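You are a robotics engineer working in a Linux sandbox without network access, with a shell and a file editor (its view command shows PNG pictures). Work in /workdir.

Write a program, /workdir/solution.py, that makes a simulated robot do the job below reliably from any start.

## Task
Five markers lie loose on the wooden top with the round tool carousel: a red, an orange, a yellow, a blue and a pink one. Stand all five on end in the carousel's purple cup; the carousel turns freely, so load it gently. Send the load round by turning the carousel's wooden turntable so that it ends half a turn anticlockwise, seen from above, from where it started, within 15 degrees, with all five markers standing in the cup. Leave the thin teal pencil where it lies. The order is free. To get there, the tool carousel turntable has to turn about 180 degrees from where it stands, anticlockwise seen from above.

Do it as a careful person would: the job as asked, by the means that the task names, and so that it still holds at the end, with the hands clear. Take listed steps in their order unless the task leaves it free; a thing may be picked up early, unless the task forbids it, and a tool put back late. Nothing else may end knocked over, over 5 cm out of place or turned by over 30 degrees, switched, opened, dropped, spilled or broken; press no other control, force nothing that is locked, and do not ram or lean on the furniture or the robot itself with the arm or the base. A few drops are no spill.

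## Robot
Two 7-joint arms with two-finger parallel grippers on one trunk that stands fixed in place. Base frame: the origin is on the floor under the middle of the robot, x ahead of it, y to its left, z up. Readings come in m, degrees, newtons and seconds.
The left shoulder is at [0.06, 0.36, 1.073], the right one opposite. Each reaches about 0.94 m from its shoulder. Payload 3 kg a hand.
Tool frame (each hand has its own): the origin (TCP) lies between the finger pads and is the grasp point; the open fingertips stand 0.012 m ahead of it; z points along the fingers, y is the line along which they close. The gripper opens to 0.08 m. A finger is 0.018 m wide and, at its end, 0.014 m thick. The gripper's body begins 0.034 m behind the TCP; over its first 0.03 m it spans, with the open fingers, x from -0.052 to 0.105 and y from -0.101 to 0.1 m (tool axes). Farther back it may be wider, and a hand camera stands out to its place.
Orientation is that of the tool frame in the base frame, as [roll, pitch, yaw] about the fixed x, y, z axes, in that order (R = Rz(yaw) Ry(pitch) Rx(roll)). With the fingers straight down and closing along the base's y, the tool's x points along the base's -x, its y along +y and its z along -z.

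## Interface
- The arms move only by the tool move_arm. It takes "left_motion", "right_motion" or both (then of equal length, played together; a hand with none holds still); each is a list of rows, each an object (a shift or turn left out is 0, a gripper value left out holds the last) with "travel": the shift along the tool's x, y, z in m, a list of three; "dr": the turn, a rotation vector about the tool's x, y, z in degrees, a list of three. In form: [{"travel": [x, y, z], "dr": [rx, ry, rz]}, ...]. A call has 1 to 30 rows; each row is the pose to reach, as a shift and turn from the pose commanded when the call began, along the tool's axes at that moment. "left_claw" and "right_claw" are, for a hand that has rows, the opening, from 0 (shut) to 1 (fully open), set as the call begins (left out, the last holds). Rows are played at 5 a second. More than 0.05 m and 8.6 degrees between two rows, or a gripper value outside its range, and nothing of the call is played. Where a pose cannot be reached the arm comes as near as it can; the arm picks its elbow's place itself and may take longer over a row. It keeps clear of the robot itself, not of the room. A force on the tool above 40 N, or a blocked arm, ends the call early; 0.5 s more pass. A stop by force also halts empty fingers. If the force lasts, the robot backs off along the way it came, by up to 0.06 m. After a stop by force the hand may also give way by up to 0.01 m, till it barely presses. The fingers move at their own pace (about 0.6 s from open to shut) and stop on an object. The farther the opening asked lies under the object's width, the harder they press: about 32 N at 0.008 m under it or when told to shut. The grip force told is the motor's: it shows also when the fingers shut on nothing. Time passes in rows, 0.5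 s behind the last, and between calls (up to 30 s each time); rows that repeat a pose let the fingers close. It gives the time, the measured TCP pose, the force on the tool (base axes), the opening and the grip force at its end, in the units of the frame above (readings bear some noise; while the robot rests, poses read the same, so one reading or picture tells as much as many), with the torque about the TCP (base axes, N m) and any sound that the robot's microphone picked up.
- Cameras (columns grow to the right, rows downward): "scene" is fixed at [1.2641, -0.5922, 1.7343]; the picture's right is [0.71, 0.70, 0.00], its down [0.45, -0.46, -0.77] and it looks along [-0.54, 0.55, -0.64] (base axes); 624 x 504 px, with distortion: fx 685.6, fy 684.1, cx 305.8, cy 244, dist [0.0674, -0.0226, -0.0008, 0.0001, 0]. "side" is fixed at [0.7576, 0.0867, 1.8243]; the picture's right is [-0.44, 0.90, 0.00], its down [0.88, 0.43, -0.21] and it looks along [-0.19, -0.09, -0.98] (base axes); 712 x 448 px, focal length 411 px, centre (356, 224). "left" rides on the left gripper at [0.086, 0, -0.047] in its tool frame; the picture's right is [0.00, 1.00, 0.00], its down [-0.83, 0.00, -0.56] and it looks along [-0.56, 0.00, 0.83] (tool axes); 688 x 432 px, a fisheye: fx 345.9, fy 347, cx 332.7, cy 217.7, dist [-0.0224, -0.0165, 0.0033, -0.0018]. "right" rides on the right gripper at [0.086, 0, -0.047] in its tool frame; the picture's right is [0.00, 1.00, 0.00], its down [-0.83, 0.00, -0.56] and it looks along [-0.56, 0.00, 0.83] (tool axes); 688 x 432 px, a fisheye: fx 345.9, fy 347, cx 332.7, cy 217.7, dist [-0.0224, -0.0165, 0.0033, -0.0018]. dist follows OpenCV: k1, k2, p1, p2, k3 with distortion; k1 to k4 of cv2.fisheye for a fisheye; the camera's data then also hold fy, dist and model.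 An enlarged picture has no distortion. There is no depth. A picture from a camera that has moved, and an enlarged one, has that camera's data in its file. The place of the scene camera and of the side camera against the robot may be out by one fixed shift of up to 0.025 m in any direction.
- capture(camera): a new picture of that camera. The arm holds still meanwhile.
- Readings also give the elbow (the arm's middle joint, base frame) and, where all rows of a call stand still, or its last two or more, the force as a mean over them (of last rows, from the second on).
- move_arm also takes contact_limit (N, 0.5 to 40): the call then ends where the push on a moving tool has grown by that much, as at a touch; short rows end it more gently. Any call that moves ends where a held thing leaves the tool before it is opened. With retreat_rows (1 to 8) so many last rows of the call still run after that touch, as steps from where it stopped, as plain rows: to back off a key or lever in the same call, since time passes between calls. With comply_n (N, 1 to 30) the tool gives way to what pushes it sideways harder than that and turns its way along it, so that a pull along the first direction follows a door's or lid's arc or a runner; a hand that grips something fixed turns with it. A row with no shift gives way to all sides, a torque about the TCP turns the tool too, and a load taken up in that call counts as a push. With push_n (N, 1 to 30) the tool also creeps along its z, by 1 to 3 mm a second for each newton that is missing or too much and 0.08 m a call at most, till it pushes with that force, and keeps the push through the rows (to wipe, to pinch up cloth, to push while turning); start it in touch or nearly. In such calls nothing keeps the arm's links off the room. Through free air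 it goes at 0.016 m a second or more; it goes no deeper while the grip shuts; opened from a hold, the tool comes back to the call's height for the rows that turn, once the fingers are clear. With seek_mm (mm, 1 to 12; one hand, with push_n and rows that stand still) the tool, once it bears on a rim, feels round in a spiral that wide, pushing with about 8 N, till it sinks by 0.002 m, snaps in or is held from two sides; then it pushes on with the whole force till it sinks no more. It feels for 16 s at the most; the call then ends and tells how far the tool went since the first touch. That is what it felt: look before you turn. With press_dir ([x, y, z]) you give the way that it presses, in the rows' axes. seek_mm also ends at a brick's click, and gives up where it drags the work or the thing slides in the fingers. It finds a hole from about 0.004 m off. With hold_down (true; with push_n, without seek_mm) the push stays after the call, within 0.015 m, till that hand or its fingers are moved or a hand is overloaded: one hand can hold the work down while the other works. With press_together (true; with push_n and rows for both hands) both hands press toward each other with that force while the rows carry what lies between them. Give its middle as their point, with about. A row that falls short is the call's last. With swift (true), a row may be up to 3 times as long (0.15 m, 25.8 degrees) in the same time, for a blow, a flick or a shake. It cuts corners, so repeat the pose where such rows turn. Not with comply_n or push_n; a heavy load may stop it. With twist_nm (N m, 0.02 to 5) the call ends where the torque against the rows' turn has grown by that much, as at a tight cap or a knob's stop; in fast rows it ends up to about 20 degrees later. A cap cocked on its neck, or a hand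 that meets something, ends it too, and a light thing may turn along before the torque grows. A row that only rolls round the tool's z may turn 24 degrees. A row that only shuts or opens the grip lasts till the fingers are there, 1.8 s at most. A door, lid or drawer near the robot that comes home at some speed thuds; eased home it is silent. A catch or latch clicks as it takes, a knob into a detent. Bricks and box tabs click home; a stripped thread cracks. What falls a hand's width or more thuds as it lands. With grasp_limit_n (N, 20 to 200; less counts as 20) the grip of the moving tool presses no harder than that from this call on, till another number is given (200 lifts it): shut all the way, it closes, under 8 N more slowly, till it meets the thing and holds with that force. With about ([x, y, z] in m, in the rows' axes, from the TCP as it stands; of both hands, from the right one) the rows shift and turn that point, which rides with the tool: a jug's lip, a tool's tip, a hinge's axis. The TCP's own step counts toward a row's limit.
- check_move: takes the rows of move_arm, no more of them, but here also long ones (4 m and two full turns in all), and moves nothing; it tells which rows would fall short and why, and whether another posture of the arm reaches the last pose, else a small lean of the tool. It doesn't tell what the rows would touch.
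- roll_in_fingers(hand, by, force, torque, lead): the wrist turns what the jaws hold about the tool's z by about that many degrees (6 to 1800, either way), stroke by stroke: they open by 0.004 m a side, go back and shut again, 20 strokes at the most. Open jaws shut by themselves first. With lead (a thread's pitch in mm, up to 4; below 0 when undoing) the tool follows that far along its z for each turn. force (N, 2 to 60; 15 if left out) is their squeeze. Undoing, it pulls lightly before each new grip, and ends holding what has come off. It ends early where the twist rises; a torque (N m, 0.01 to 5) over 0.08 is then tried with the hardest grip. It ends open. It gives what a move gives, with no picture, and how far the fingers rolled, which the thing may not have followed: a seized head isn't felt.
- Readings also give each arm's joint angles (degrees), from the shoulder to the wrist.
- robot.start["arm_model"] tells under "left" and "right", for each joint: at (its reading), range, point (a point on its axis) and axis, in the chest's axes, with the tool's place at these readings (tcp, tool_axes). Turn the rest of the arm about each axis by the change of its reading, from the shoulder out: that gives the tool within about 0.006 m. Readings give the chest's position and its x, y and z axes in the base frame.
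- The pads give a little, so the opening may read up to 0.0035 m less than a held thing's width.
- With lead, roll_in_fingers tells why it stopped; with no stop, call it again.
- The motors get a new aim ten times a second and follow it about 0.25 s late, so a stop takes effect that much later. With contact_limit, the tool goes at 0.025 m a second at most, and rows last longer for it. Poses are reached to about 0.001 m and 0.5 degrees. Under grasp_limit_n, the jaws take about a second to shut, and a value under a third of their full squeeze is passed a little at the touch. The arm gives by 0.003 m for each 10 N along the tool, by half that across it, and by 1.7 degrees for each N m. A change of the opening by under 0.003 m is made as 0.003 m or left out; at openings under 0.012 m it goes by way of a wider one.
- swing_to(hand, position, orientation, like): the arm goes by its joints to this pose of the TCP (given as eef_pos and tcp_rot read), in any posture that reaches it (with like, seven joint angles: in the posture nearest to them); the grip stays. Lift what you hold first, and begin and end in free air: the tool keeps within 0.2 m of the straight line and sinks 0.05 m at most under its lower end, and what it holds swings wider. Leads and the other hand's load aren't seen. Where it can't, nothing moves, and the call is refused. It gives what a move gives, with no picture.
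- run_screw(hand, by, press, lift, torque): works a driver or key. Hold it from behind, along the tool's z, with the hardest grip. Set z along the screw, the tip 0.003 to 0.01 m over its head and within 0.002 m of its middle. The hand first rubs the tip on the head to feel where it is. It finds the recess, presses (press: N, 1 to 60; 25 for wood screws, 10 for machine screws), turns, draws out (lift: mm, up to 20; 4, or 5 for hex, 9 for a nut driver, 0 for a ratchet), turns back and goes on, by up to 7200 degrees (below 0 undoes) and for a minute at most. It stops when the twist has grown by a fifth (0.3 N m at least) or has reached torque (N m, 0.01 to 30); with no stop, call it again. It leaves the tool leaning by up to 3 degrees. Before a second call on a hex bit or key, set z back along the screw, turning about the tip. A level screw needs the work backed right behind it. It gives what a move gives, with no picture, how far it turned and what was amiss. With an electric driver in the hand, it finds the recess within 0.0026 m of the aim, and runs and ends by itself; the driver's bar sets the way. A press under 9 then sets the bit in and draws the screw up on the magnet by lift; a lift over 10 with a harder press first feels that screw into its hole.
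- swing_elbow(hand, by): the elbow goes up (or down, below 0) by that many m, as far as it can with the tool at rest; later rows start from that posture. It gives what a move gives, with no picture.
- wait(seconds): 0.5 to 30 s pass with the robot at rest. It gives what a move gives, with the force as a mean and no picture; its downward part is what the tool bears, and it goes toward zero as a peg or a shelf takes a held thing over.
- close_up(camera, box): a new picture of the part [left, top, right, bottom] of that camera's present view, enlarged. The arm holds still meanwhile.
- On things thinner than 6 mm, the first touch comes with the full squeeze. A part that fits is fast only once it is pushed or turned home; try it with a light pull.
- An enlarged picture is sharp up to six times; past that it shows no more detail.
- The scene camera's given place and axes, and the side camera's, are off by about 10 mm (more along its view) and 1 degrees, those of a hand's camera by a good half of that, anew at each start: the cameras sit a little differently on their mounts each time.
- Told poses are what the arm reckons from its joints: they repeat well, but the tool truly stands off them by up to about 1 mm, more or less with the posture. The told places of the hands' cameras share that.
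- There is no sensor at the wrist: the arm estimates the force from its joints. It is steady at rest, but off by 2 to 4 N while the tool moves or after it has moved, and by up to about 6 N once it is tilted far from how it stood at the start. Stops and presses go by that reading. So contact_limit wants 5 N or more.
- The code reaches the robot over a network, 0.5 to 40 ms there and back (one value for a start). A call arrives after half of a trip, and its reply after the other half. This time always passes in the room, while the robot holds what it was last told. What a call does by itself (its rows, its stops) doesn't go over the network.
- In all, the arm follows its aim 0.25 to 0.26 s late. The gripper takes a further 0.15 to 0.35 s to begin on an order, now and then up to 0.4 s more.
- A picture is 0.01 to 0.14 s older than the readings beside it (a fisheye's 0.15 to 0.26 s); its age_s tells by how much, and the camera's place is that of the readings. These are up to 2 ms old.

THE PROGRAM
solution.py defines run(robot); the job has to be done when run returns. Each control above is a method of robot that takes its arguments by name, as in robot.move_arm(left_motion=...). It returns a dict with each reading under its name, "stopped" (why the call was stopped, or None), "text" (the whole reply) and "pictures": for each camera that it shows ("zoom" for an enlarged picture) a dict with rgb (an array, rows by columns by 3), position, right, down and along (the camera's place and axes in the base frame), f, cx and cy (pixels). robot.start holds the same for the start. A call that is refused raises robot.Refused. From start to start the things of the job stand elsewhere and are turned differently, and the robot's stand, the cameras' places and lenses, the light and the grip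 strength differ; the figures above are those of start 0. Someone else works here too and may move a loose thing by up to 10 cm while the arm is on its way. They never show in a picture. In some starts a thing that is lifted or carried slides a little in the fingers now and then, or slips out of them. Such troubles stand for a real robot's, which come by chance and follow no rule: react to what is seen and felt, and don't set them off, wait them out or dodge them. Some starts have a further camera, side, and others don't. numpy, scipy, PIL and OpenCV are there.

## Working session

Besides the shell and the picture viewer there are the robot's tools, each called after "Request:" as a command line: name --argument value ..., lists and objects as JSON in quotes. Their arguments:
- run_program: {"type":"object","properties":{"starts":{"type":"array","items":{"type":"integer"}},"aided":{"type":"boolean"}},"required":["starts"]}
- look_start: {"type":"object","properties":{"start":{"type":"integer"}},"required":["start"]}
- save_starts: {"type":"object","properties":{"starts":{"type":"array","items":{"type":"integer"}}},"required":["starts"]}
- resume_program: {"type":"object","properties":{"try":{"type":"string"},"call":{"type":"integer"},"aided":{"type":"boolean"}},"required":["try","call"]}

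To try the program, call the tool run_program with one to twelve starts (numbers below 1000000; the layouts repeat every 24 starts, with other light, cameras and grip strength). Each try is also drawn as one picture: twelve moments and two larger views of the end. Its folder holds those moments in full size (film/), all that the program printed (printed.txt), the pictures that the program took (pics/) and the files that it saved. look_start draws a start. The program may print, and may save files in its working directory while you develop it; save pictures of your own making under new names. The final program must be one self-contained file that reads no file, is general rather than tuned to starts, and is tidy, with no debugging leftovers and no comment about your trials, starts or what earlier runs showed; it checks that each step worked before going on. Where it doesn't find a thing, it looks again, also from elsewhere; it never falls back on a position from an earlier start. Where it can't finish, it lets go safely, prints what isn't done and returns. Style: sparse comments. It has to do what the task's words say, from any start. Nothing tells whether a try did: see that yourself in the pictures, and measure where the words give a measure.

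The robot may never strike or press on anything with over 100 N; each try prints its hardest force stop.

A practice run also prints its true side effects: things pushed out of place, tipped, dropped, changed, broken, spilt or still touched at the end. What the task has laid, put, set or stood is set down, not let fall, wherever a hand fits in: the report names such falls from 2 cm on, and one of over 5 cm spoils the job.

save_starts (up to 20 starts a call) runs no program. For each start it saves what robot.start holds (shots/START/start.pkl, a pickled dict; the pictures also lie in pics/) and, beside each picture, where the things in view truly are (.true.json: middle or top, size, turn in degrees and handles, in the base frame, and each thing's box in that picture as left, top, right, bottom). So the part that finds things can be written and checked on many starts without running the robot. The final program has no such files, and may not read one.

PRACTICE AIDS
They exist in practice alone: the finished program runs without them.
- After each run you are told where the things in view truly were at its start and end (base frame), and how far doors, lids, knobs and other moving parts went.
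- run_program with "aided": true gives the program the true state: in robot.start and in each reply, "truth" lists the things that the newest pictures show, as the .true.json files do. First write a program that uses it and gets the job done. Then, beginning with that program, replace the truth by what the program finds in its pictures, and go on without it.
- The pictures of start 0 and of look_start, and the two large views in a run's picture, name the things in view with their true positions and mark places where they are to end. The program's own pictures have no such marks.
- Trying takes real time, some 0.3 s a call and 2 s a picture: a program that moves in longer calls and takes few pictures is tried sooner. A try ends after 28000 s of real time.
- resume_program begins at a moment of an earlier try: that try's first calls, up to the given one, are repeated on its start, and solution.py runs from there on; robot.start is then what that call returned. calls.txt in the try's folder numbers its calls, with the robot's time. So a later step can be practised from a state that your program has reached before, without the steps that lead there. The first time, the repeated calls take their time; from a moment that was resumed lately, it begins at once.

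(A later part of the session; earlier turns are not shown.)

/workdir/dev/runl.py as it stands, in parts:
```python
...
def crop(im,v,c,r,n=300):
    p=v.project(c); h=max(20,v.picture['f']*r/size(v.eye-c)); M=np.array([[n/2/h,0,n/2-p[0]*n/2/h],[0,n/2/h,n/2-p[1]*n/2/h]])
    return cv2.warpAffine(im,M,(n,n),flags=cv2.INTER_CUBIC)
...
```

View /tmp/ends.png

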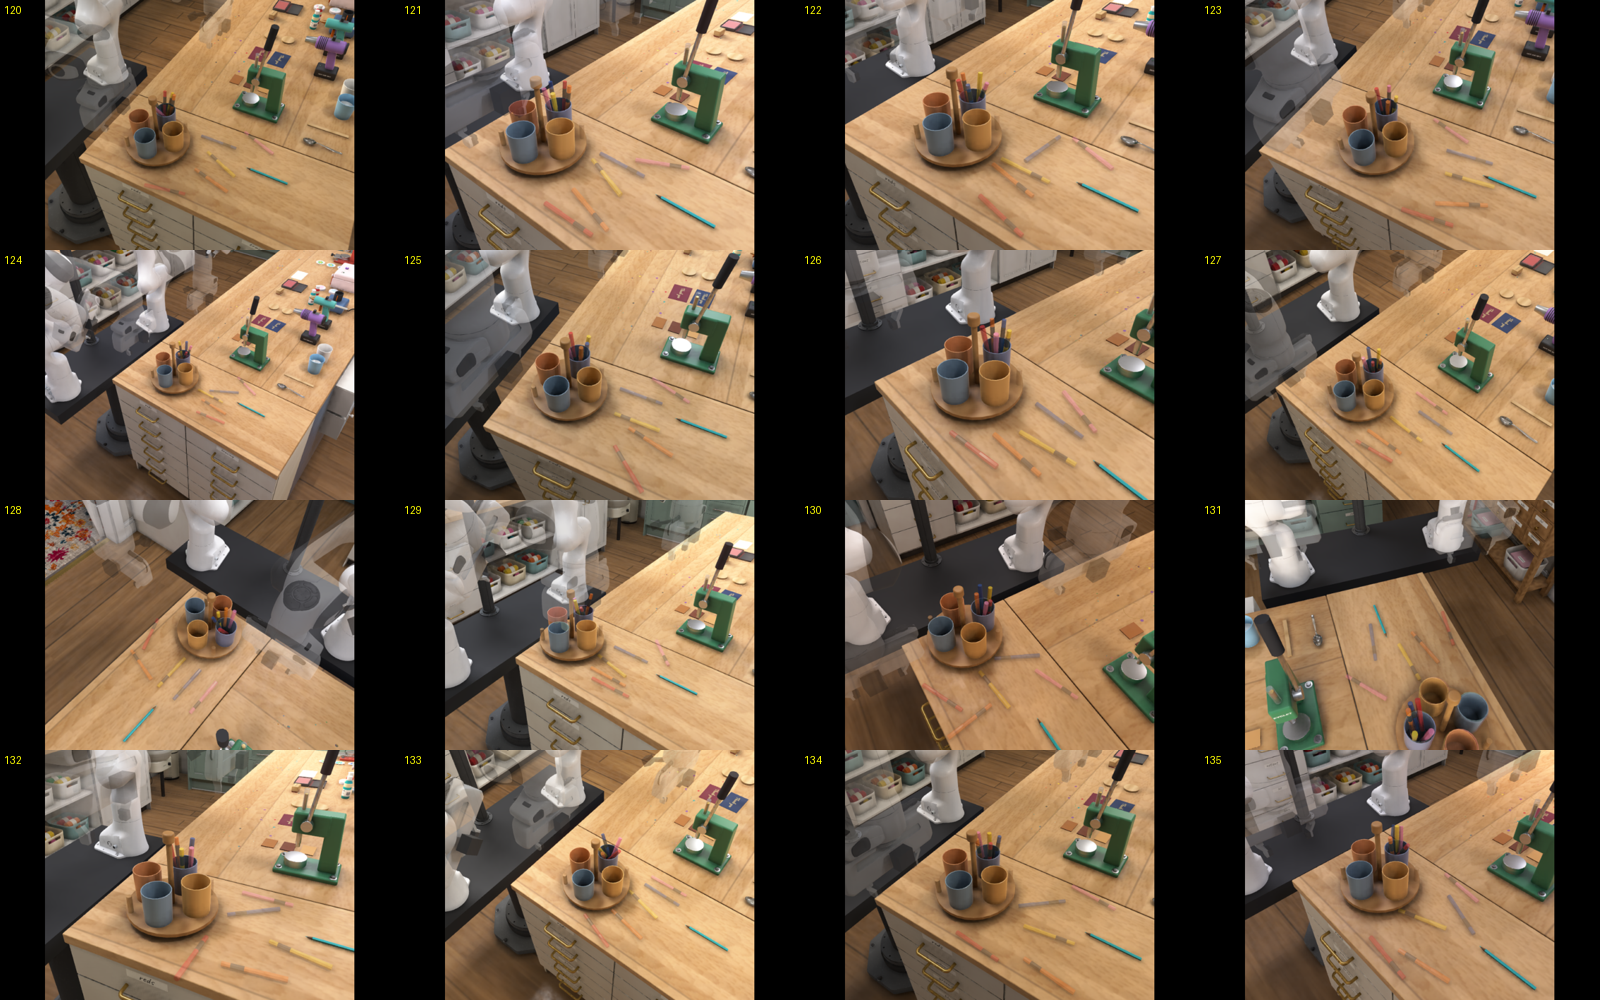

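View /workdir/runs/026_start135/film.png

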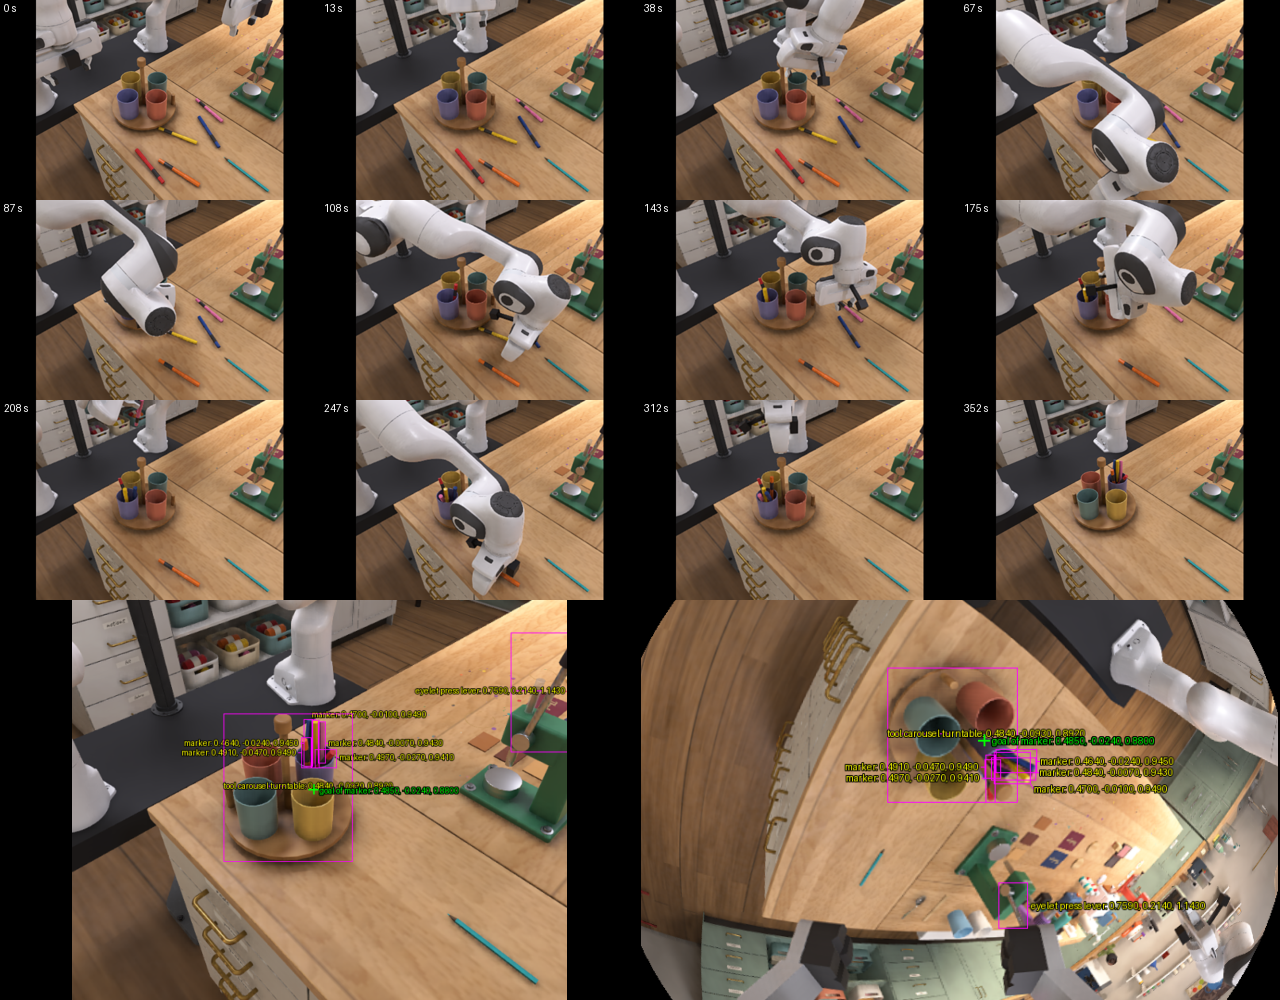

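Request:
run_program --starts '[136,137,138,139,140,141,142,143]'

```text
start 136: the program ran to its end; ended at 363 s after 229 calls; force stops 0; side effects: none; picture: runs/027_start136/film.png
truly, at the start (base frame, m): marker middle [0.731, -0.248, 0.856], turned 180.0 degrees; empty carousel cup top [0.55, -0.16, 0.88], turned 0.0 degrees; marker middle [0.76, -0.16, 0.856], turned 180.0 degrees; marker middle [0.837, -0.114, 0.856], turned -162.0 degrees; marker middle [0.76, -0.02, 0.856], turned 180.0 degrees; marker middle [0.745, 0.066, 0.856], turned -166.0 degrees; tool carousel turntable middle [0.551, -0.091, 0.892], turned to 0.0 degrees (shut 0.0, open 360.0); eyelet press lever middle [0.809, 0.214, 1.143], turned to -0.0 degrees (shut 0.0, open 80.0); eyelet press ram middle [0.77, 0.25, 0.968], slid to -0.0 (shut -0.001, open 0.036); leather tag middle [0.66, 0.375, 0.851], turned -91.0 degrees; leather tag middle [0.725, 0.375, 0.851], turned -92.0 degrees; leather tag middle [0.79, 0.376, 0.851], turned -92.0 degrees; reds drawer middle [0.555, -0.14, 0.738], slid to 0.0 (shut 0.0, open 0.256)
truly, at the end (base frame, m): marker middle [0.536, -0.044, 0.949], turned -119.0 degrees; empty carousel cup top [0.549, -0.024, 0.88], turned -180.0 degrees; marker middle [0.536, -0.004, 0.949], turned -31.0 degrees; marker middle [0.549, -0.004, 0.946], turned 122.0 degrees; marker middle [0.563, -0.045, 0.949], turned -43.0 degrees; marker middle [0.526, -0.016, 0.949], turned 139.0 degrees; tool carousel turntable middle [0.549, -0.093, 0.892], turned to 180.2 degrees (shut 0.0, open 360.0); eyelet press lever middle [0.809, 0.214, 1.143], turned to -0.0 degrees (shut 0.0, open 80.0)
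truly, parts that move: tool carousel turntable turns from 0 (shut) to 360 (open) degrees: 0 at the start, -0.1 to 180.3 on the way, 180.2 at the end; eyelet press lever turns from 0 (shut) to 80 (open) degrees: -0 at the start, -0 to -0 on the way, -0 at the end; eyelet press ram slides from -1 (shut) to 36 (open) mm: -0 at the start, -0 to -0 on the way, -0 at the end; reds drawer slides from 0 (shut) to 256 (open) mm: 0 at the start, 0 to 0 on the way, 0 at the end; yellows drawer slides from 0 (shut) to 256 (open) mm: 0 at the start, 0 to 0 on the way, 0 at the end; tracing drawer slides from 0 (shut) to 256 (open) mm: 0 at the start, 0 to 0 on the way, 0 at the end; greens drawer slides from 0 (shut) to 256 (open) mm: 0 at the start, 0 to 0 on the way, 0 at the end; glue drawer slides from 0 (shut) to 352 (open) mm: 0 at the start, 0 to 0 on the way, 0 at the end
Done.

start 137: the program ran to its end; ended at 333 s after 209 calls; force stops 0; side effects: none; picture: runs/027_start137/film.png
truly, at the start (base frame, m): marker middle [0.673, -0.14, 0.856], turned -15.0 degrees; empty carousel cup top [0.501, -0.06, 0.88], turned 0.0 degrees; marker middle [0.711, -0.06, 0.856], turned 180.0 degrees; marker middle [0.767, -0.001, 0.856], turned -9.0 degrees; marker middle [0.726, 0.082, 0.856], turned -7.0 degrees; marker middle [0.719, 0.132, 0.856], turned 8.0 degrees; tool carousel turntable middle [0.502, 0.009, 0.892], turned to 0.0 degrees (shut 0.0, open 360.0); eyelet press lever middle [0.759, 0.314, 1.143], turned to -0.0 degrees (shut 0.0, open 80.0); eyelet press ram middle [0.72, 0.35, 0.968], slid to -0.0 (shut -0.001, open 0.036); leather tag middle [0.61, 0.475, 0.851], turned -91.0 degrees; leather tag middle [0.675, 0.475,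 0.851], turned -92.0 degrees; leather tag middle [0.74, 0.476, 0.851], turned -92.0 degrees; colored pencil middle [0.901, 0.05, 0.853], turned 180.0 degrees
truly, at the end (base frame, m): marker middle [0.483, 0.076, 0.944], turned 129.0 degrees; empty carousel cup top [0.501, 0.076, 0.88], turned 180.0 degrees; marker middle [0.502, 0.098, 0.948], turned -132.0 degrees; marker middle [0.525, 0.077, 0.949], turned 177.0 degrees; marker middle [0.507, 0.053, 0.947], turned -138.0 degrees; marker middle [0.497, 0.065, 0.941], turned -116.0 degrees; tool carousel turntable middle [0.5, 0.007, 0.892], turned to 179.7 degrees (shut 0.0, open 360.0); eyelet press lever middle [0.759, 0.314, 1.143], turned to -0.0 degrees (shut 0.0, open 80.0)
truly, parts that move: tool carousel turntable turns from 0 (shut) to 360 (open) degrees: 0 at the start, 0 to 179.7 on the way, 179.7 at the end; eyelet press lever turns from 0 (shut) to 80 (open) degrees: -0 at the start, -0 to -0 on the way, -0 at the end; eyelet press ram slides from -1 (shut) to 36 (open) mm: -0 at the start, -0 to -0 on the way, -0 at the end; reds drawer slides from 0 (shut) to 256 (open) mm: 0 at the start, 0 to 0 on the way, 0 at the end; yellows drawer slides from 0 (shut) to 256 (open) mm: 0 at the start, 0 to 0 on the way, 0 at the end; tracing drawer slides from 0 (shut) to 256 (open) mm: 0 at the start, 0 to 0 on the way, 0 at the end; prints drawer slides from 0 (shut) to 256 (open) mm: 0 at the start, 0 to 0 on the way, 0 at the end; greens drawer slides from 0 (shut) to 256 (open) mm: 0 at the start, 0 to 0 on the way, 0 at the end
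Done.

start 138: the program ran to its end; ended at 324 s after 201 calls; force stops 0; side effects: none; picture: runs/027_start138/film.png
truly, at the start (base frame, m): marker middle [0.745, -0.199, 0.856], turned 178.0 degrees; empty carousel cup top [0.482, -0.11, 0.88], turned 0.0 degrees; marker middle [0.787, -0.143, 0.856], turned 24.0 degrees; marker middle [0.692, -0.04, 0.856], turned -180.0 degrees; marker middle [0.692, 0.03, 0.856], turned -180.0 degrees; marker middle [0.761, 0.083, 0.856], turned -6.0 degrees; tool carousel turntable middle [0.483, -0.041, 0.892], turned to 0.0 degrees (shut 0.0, open 360.0); eyelet press lever middle [0.758, 0.264, 1.143], turned to -0.0 degrees (shut 0.0, open 80.0); eyelet press ram middle [0.72, 0.3, 0.968], slid to -0.0 (shut -0.001, open 0.036); leather tag middle [0.61, 0.425, 0.851], turned -91.0 degrees; leather tag middle [0.675, 0.425, 0.851], turned -92.0 degrees; leather tag middle [0.74, 0.426, 0.851], turned -92.0 degrees
truly, at the end (base frame, m): marker middle [0.467, 0.031, 0.943], turned 117.0 degrees; empty carousel cup top [0.482, 0.026, 0.88], turned 180.0 degrees; marker middle [0.48, 0.044, 0.944], turned -114.0 degrees; marker middle [0.498, 0.035, 0.944], turned 160.0 degrees; marker middle [0.492, 0.013, 0.943], turned 87.0 degrees; marker middle [0.472, 0.013, 0.943], turned 9.0 degrees; tool carousel turntable middle [0.481, -0.043, 0.892], turned to 179.8 degrees (shut 0.0, open 360.0); eyelet press lever middle [0.758, 0.264, 1.143], turned to -0.0 degrees (shut 0.0, open 80.0); eyelet press ram middle [0.72, 0.3, 0.968], slid to -0.0 (shut -0.001, open 0.036)
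truly, parts that move: tool carousel turntable turns from 0 (shut) to 360 (open) degrees: 0 at the start, 0 to 179.8 on the way, 179.8 at the end; eyelet press lever turns from 0 (shut) to 80 (open) degrees: -0 at the start, -0 to -0 on the way, -0 at the end; eyelet press ram slides from -1 (shut) to 36 (open) mm: -0 at the start, -0 to -0 on the way, -0 at the end; reds drawer slides from 0 (shut) to 256 (open) mm: 0 at the start, 0 to 0 on the way, 0 at the end; yellows drawer slides from 0 (shut) to 256 (open) mm: 0 at the start, 0 to 0 on the way, 0 at the end; tracing drawer slides from 0 (shut) to 256 (open) mm: 0 at the start, 0 to 0 on the way, 0 at the end; prints drawer slides from 0 (shut) to 256 (open) mm: 0 at the start, 0 to 0 on the way, 0 at the end; greens drawer slides from 0 (shut) to 256 (open) mm: 0 at the start, 0 to 0 on the way, 0 at the end
Done.

start 139: the program ran to its end; ended at 382 s after 237 calls; force stops 0; side effects: none; picture: runs/027_start139/film.png
truly, at the start (base frame, m): marker middle [0.774, -0.23, 0.856], turned 180.0 degrees; empty carousel cup top [0.564, -0.16, 0.88], turned 0.0 degrees; marker middle [0.86, -0.171, 0.856], turned 172.0 degrees; marker middle [0.775, -0.102, 0.856], turned 179.0 degrees; marker middle [0.774, -0.047, 0.856], turned -172.0 degrees; marker middle [0.649, 0.062, 0.856], turned 10.0 degrees; tool carousel turntable middle [0.565, -0.091, 0.892], turned to 0.0 degrees (shut 0.0, open 360.0); eyelet press lever middle [0.759, 0.214, 1.143], turned to -0.0 degrees (shut 0.0, open 80.0); eyelet press ram middle [0.72, 0.25, 0.968], slid to -0.0 (shut -0.001, open 0.036); leather tag middle [0.675, 0.375, 0.851], turned -92.0 degrees; leather tag middle [0.61, 0.375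, 0.851], turned -91.0 degrees; leather tag middle [0.74, 0.376, 0.851], turned -92.0 degrees; reds drawer middle [0.505, -0.14, 0.738], slid to 0.0 (shut 0.0, open 0.256); teaspoon middle [1.03, 0.16, 0.857], turned 180.0 degrees
truly, at the end (base frame, m): marker middle [0.542, -0.023, 0.949], turned -2.0 degrees; empty carousel cup top [0.566, -0.024, 0.88], turned 179.0 degrees; marker middle [0.552, -0.044, 0.949], turned -115.0 degrees; marker middle [0.558, -0.002, 0.949], turned -73.0 degrees; marker middle [0.588, -0.015, 0.949], turned -164.0 degrees; marker middle [0.583, -0.041, 0.949], turned -30.0 degrees; tool carousel turntable middle [0.564, -0.093, 0.892], turned to 178.8 degrees (shut 0.0, open 360.0); eyelet press lever middle [0.759, 0.214, 1.143], turned to -0.0 degrees (shut 0.0, open 80.0)
truly, parts that move: tool carousel turntable turns from 0 (shut) to 360 (open) degrees: 0 at the start, 0 to 178.9 on the way, 178.8 at the end; eyelet press lever turns from 0 (shut) to 80 (open) degrees: -0 at the start, -0 to -0 on the way, -0 at the end; eyelet press ram slides from -1 (shut) to 36 (open) mm: -0 at the start, -0 to -0 on the way, -0 at the end; reds drawer slides from 0 (shut) to 256 (open) mm: 0 at the start, 0 to 0 on the way, 0 at the end; yellows drawer slides from 0 (shut) to 256 (open) mm: 0 at the start, 0 to 0 on the way, 0 at the end; tracing drawer slides from 0 (shut) to 256 (open) mm: 0 at the start, 0 to 0 on the way, 0 at the end; prints drawer slides from 0 (shut) to 256 (open) mm: 0 at the start, 0 to 0 on the way, 0 at the end; stencils drawer slides from 0 (shut) to 256 (open) mm: 0 at the start, 0 to 0 on the way, 0 at the end
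Done.

start 140: the program ran to its end; ended at 319 s after 193 calls; force stops 0; side effects: none; picture: runs/027_start140/film.png
truly, at the start (base frame, m): marker middle [0.659, -0.15, 0.856], turned -167.0 degrees; empty carousel cup top [0.48, -0.06, 0.88], turned 0.0 degrees; marker middle [0.666, -0.072, 0.856], turned 166.0 degrees; marker middle [0.805, 0.019, 0.856], turned 3.0 degrees; marker middle [0.736, 0.095, 0.856], turned 8.0 degrees; marker middle [0.748, 0.135, 0.856], turned -2.0 degrees; tool carousel turntable middle [0.481, 0.009, 0.892], turned to 0.0 degrees (shut 0.0, open 360.0); eyelet press lever middle [0.759, 0.314, 1.143], turned to -0.0 degrees (shut 0.0, open 80.0); eyelet press ram middle [0.72, 0.35, 0.968], slid to -0.0 (shut -0.001, open 0.036); leather tag middle [0.61, 0.475, 0.851], turned -91.0 degrees; leather tag middle [0.675, 0.475, 0.851], turned -92.0 degrees; leather tag middle [0.74, 0.476, 0.851], turned -92.0 degrees; reds drawer middle [0.505, -0.04, 0.738], slid to 0.0 (shut 0.0, open 0.256)
truly, at the end (base frame, m): marker middle [0.48, 0.052, 0.949], turned 128.0 degrees; empty carousel cup top [0.479, 0.076, 0.88], turned -180.0 degrees; marker middle [0.465, 0.058, 0.948], turned 72.0 degrees; marker middle [0.503, 0.08, 0.949], turned -159.0 degrees; marker middle [0.495, 0.094, 0.949], turned -139.0 degrees; marker middle [0.494, 0.056, 0.949], turned 120.0 degrees; tool carousel turntable middle [0.479, 0.007, 0.892], turned to 180.0 degrees (shut 0.0, open 360.0); eyelet press lever middle [0.759, 0.314, 1.143], turned to -0.0 degrees (shut 0.0, open 80.0)
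truly, parts that move: tool carousel turntable turns from 0 (shut) to 360 (open) degrees: 0 at the start, 0 to 180 on the way, 180 at the end; eyelet press lever turns from 0 (shut) to 80 (open) degrees: -0 at the start, -0 to -0 on the way, -0 at the end; eyelet press ram slides from -1 (shut) to 36 (open) mm: -0 at the start, -0 to -0 on the way, -0 at the end; reds drawer slides from 0 (shut) to 256 (open) mm: 0 at the start, 0 to 0 on the way, 0 at the end; yellows drawer slides from 0 (shut) to 256 (open) mm: 0 at the start, 0 to 0 on the way, 0 at the end; tracing drawer slides from 0 (shut) to 256 (open) mm: 0 at the start, 0 to 0 on the way, 0 at the end; prints drawer slides from 0 (shut) to 256 (open) mm: 0 at the start, 0 to 0 on the way, 0 at the end; greens drawer slides from 0 (shut) to 256 (open) mm: 0 at the start, 0 to 0 on the way, 0 at the end
Done.

start 141: the program ran to its end; ended at 305 s after 186 calls; force stops 0; side effects: none; picture: runs/027_start141/film.png
truly, at the start (base frame, m): marker middle [0.68, -0.197, 0.856], turned -20.0 degrees; empty carousel cup top [0.45, -0.148, 0.88], turned 0.0 degrees; marker middle [0.684, -0.117, 0.856], turned -3.0 degrees; marker middle [0.689, -0.065, 0.856], turned 160.0 degrees; marker middle [0.667, 0.013, 0.856], turned -4.0 degrees; marker middle [0.644, 0.091, 0.856], turned 144.0 degrees; tool carousel turntable middle [0.451, -0.079, 0.892], turned to 0.0 degrees (shut 0.0, open 360.0); eyelet press lever middle [0.758, 0.264, 1.143], turned to -0.0 degrees (shut 0.0, open 80.0); eyelet press ram middle [0.72, 0.3, 0.968], slid to -0.0 (shut -0.001, open 0.036); leather tag middle [0.675, 0.425, 0.851], turned -92.0 degrees; leather tag middle [0.61, 0.425, 0.851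], turned -91.0 degrees; leather tag middle [0.74, 0.426, 0.851], turned -92.0 degrees
truly, at the end (base frame, m): marker middle [0.427, -0.006, 0.949], turned -174.0 degrees; empty carousel cup top [0.45, -0.012, 0.88], turned -180.0 degrees; marker middle [0.45, 0.012, 0.949], turned 99.0 degrees; marker middle [0.474, -0.008, 0.949], turned -5.0 degrees; marker middle [0.466, -0.031, 0.949], turned -42.0 degrees; marker middle [0.433, -0.03, 0.949], turned -144.0 degrees; tool carousel turntable middle [0.45, -0.081, 0.892], turned to 180.1 degrees (shut 0.0, open 360.0); eyelet press lever middle [0.758, 0.264, 1.143], turned to -0.0 degrees (shut 0.0, open 80.0); eyelet press ram middle [0.72, 0.3, 0.968], slid to -0.0 (shut -0.001, open 0.036)
truly, parts that move: tool carousel turntable turns from 0 (shut) to 360 (open) degrees: 0 at the start, 0 to 180.1 on the way, 180.1 at the end; eyelet press lever turns from 0 (shut) to 80 (open) degrees: -0 at the start, -0 to -0 on the way, -0 at the end; eyelet press ram slides from -1 (shut) to 36 (open) mm: -0 at the start, -0 to -0 on the way, -0 at the end; reds drawer slides from 0 (shut) to 256 (open) mm: 0 at the start, 0 to 0 on the way, 0 at the end; yellows drawer slides from 0 (shut) to 256 (open) mm: 0 at the start, 0 to 0 on the way, 0 at the end; tracing drawer slides from 0 (shut) to 256 (open) mm: 0 at the start, 0 to 0 on the way, 0 at the end; prints drawer slides from 0 (shut) to 256 (open) mm: 0 at the start, 0 to 0 on the way, 0 at the end; greens drawer slides from 0 (shut) to 256 (open) mm: 0 at the start, 0 to 0 on the way, 0 at the end
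Done.

start 142: the program ran to its end; ended at 337 s after 214 calls; force stops 0; side effects: none; picture: runs/027_start142/film.png
truly, at the start (base frame, m): marker middle [0.521, 0.081, 0.856], turned -132.0 degrees; empty carousel cup top [0.865, 0.01, 0.88], turned -180.0 degrees; marker middle [0.688, 0.011, 0.856], turned -5.0 degrees; marker middle [0.622, -0.093, 0.856], turned -12.0 degrees; marker middle [0.613, -0.155, 0.856], turned -12.0 degrees; marker middle [0.732, -0.185, 0.856], turned 75.0 degrees; tool carousel turntable middle [0.864, -0.059, 0.892], turned to 0.0 degrees (shut 0.0, open 360.0); eyelet press lever middle [0.742, -0.364, 1.143], turned to -0.0 degrees (shut 0.0, open 80.0); teaspoon middle [0.47, -0.31, 0.857], turned 0.0 degrees; stir stick middle [0.47, -0.4, 0.852], turned 0.0 degrees; paint cup middle [0.44, -0.51, 0.89], turned 0.0 degrees; colored pencil middle [0.465, -0.1, 0.853], turned 0.0 degrees; eyelet press ram middle [0.78, -0.4, 0.968], slid to -0.0 (shut -0.001, open 0.036); mixing cup middle [0.44, -0.61, 0.89], turned 0.0 degrees
truly, at the end (base frame, m): marker middle [0.85, -0.108, 0.949], turned -66.0 degrees; empty carousel cup top [0.865, -0.127, 0.88], turned 0.0 degrees; marker middle [0.875, -0.105, 0.949], turned -108.0 degrees; marker middle [0.888, -0.136, 0.949], turned 147.0 degrees; marker middle [0.842, -0.134, 0.949], turned -3.0 degrees; marker middle [0.85, -0.144, 0.949], turned 11.0 degrees; tool carousel turntable middle [0.866, -0.058, 0.892], turned to 180.2 degrees (shut 0.0, open 360.0); eyelet press lever middle [0.742, -0.364, 1.143], turned to -0.0 degrees (shut 0.0, open 80.0)
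truly, parts that move: tool carousel turntable turns from 0 (shut) to 360 (open) degrees: 0 at the start, 0 to 180.2 on the way, 180.2 at the end; eyelet press lever turns from 0 (shut) to 80 (open) degrees: -0 at the start, -0 to -0 on the way, -0 at the end; eyelet press ram slides from -1 (shut) to 36 (open) mm: -0 at the start, -0 to -0 on the way, -0 at the end; tracing drawer slides from 0 (shut) to 256 (open) mm: 0 at the start, 0 to 0 on the way, 0 at the end; reds drawer slides from 0 (shut) to 256 (open) mm: 0 at the start, 0 to 0 on the way, 0 at the end; prints drawer slides from 0 (shut) to 256 (open) mm: 0 at the start, 0 to 0 on the way, 0 at the end; stencils drawer slides from 0 (shut) to 256 (open) mm: 0 at the start, 0 to 0 on the way, 0 at the end; yellows drawer slides from 0 (shut) to 256 (open) mm: 0 at the start, 0 to 0 on the way, 0 at the end
Done.

start 143: the program ran to its end; ended at 314 s after 184 calls; force stops 0; side effects: none; picture: runs/027_start143/film.png
truly, at the start (base frame, m): marker middle [0.654, -0.162, 0.856], turned -173.0 degrees; empty carousel cup top [0.366, -0.11, 0.88], turned 0.0 degrees; marker middle [0.508, -0.132, 0.856], turned 74.0 degrees; marker middle [0.614, -0.068, 0.856], turned -167.0 degrees; marker middle [0.61, 0.047, 0.856], turned -22.0 degrees; marker middle [0.576, 0.1, 0.856], turned 180.0 degrees; tool carousel turntable middle [0.367, -0.041, 0.892], turned to 0.0 degrees (shut 0.0, open 360.0); eyelet press lever middle [0.759, 0.264, 1.143], turned to -0.0 degrees (shut 0.0, open 80.0); eyelet press ram middle [0.72, 0.3, 0.968], slid to -0.0 (shut -0.001, open 0.036); leather tag middle [0.61, 0.425, 0.851], turned -91.0 degrees; leather tag middle [0.675, 0.425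, 0.851], turned -92.0 degrees; leather tag middle [0.74, 0.426, 0.851], turned -92.0 degrees; colored pencil middle [0.766, 0.0, 0.853], turned 180.0 degrees; reds drawer middle [0.505, -0.09, 0.738], slid to 0.0 (shut 0.0, open 0.256)
truly, at the end (base frame, m): marker middle [0.367, 0.05, 0.949], turned -108.0 degrees; empty carousel cup top [0.367, 0.026, 0.88], turned 180.0 degrees; marker middle [0.343, 0.028, 0.949], turned 2.0 degrees; marker middle [0.38, 0.006, 0.949], turned 101.0 degrees; marker middle [0.388, 0.037, 0.949], turned 20.0 degrees; marker middle [0.354, 0.005, 0.949], turned 55.0 degrees; tool carousel turntable middle [0.366, -0.043, 0.892], turned to 179.8 degrees (shut 0.0, open 360.0); eyelet press lever middle [0.759, 0.264, 1.143], turned to -0.0 degrees (shut 0.0, open 80.0)
truly, parts that move: tool carousel turntable turns from 0 (shut) to 360 (open) degrees: 0 at the start, -0.1 to 179.8 on the way, 179.8 at the end; eyelet press lever turns from 0 (shut) to 80 (open) degrees: -0 at the start, -0 to -0 on the way, -0 at the end; eyelet press ram slides from -1 (shut) to 36 (open) mm: -0 at the start, -0 to -0 on the way, -0 at the end; reds drawer slides from 0 (shut) to 256 (open) mm: 0 at the start, 0 to 0 on the way, 0 at the end; yellows drawer slides from 0 (shut) to 256 (open) mm: 0 at the start, 0 to 0 on the way, 0 at the end; greens drawer slides from 0 (shut) to 256 (open) mm: 0 at the start, 0 to 0 on the way, 0 at the end; tracing drawer slides from 0 (shut) to 256 (open) mm: 0 at the start, 0 to 0 on the way, 0 at the end
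Done.
```

```bash
cd /workdir && for r in runs/025_* runs/026_* runs/027_*; do cmp -s solution.py $r/solution.py || echo differs $r; done; cat runs/02[567]_*/printed.txt | sort | uniq -c; python3 - <<'E'
import glob
from PIL import Image, ImageDraw
tiles=[]
for r in sorted(glob.glob('runs/027_*')):
    fs=sorted(glob.glob(r+'/film/*.png'))
    a,b=Image.open(fs[0]).convert('RGB'),Image.open(fs[-1]).convert('RGB')
    t=Image.blend(a,b,0.7); w,h=t.size
    t=t.crop((int(.1*w),0,int(.9*w),h)).resize((420,328))
    ImageDraw.Draw(t).text((4,4),r[-3:],fill='yellow')
    tiles.append(t)
m=Image.new('RGB',(1680,656))
for i,t in enumerate(tiles): m.paste(t,(420*(i%4),328*(i//4)))
m.save('/tmp/ends2.png')
E
```

```text
     24 Done.
```

View /tmp/ends2.png

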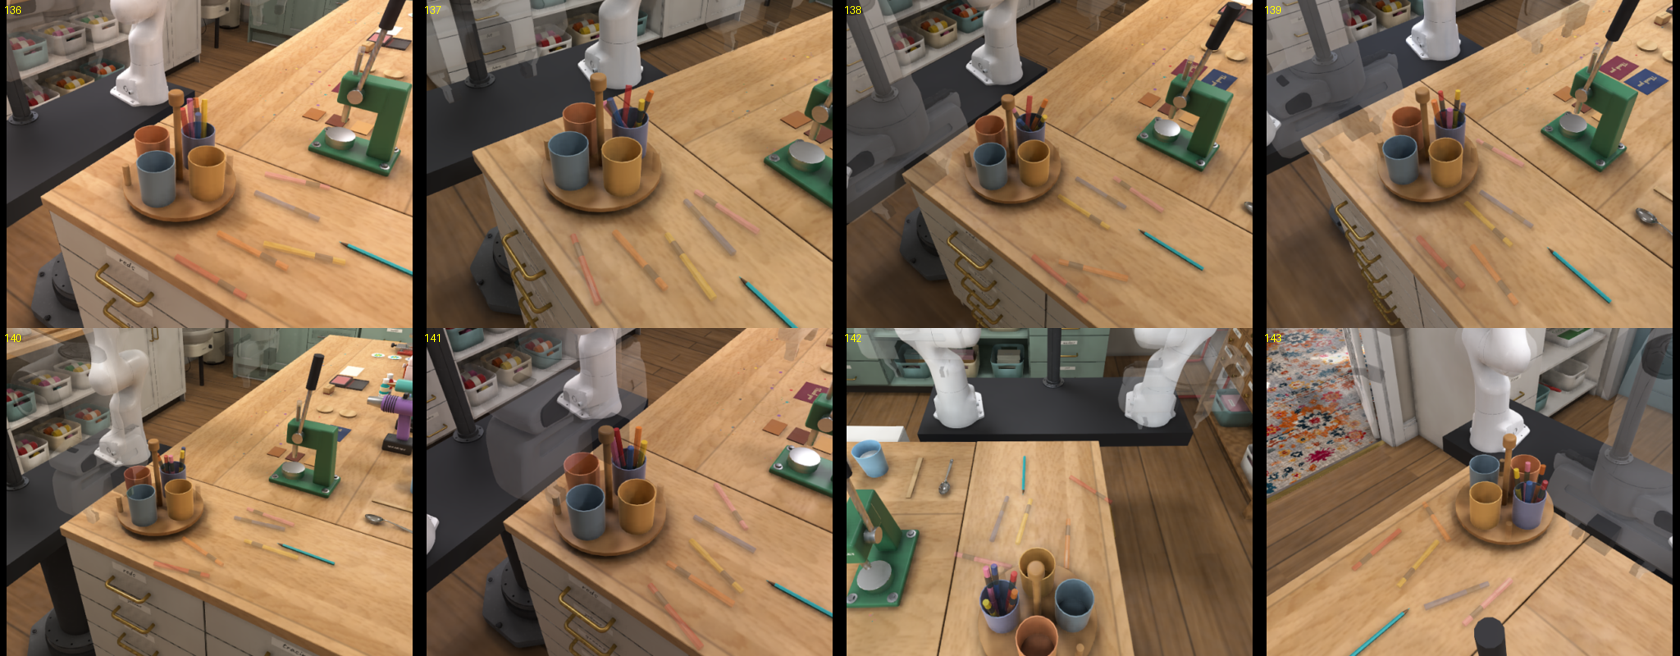

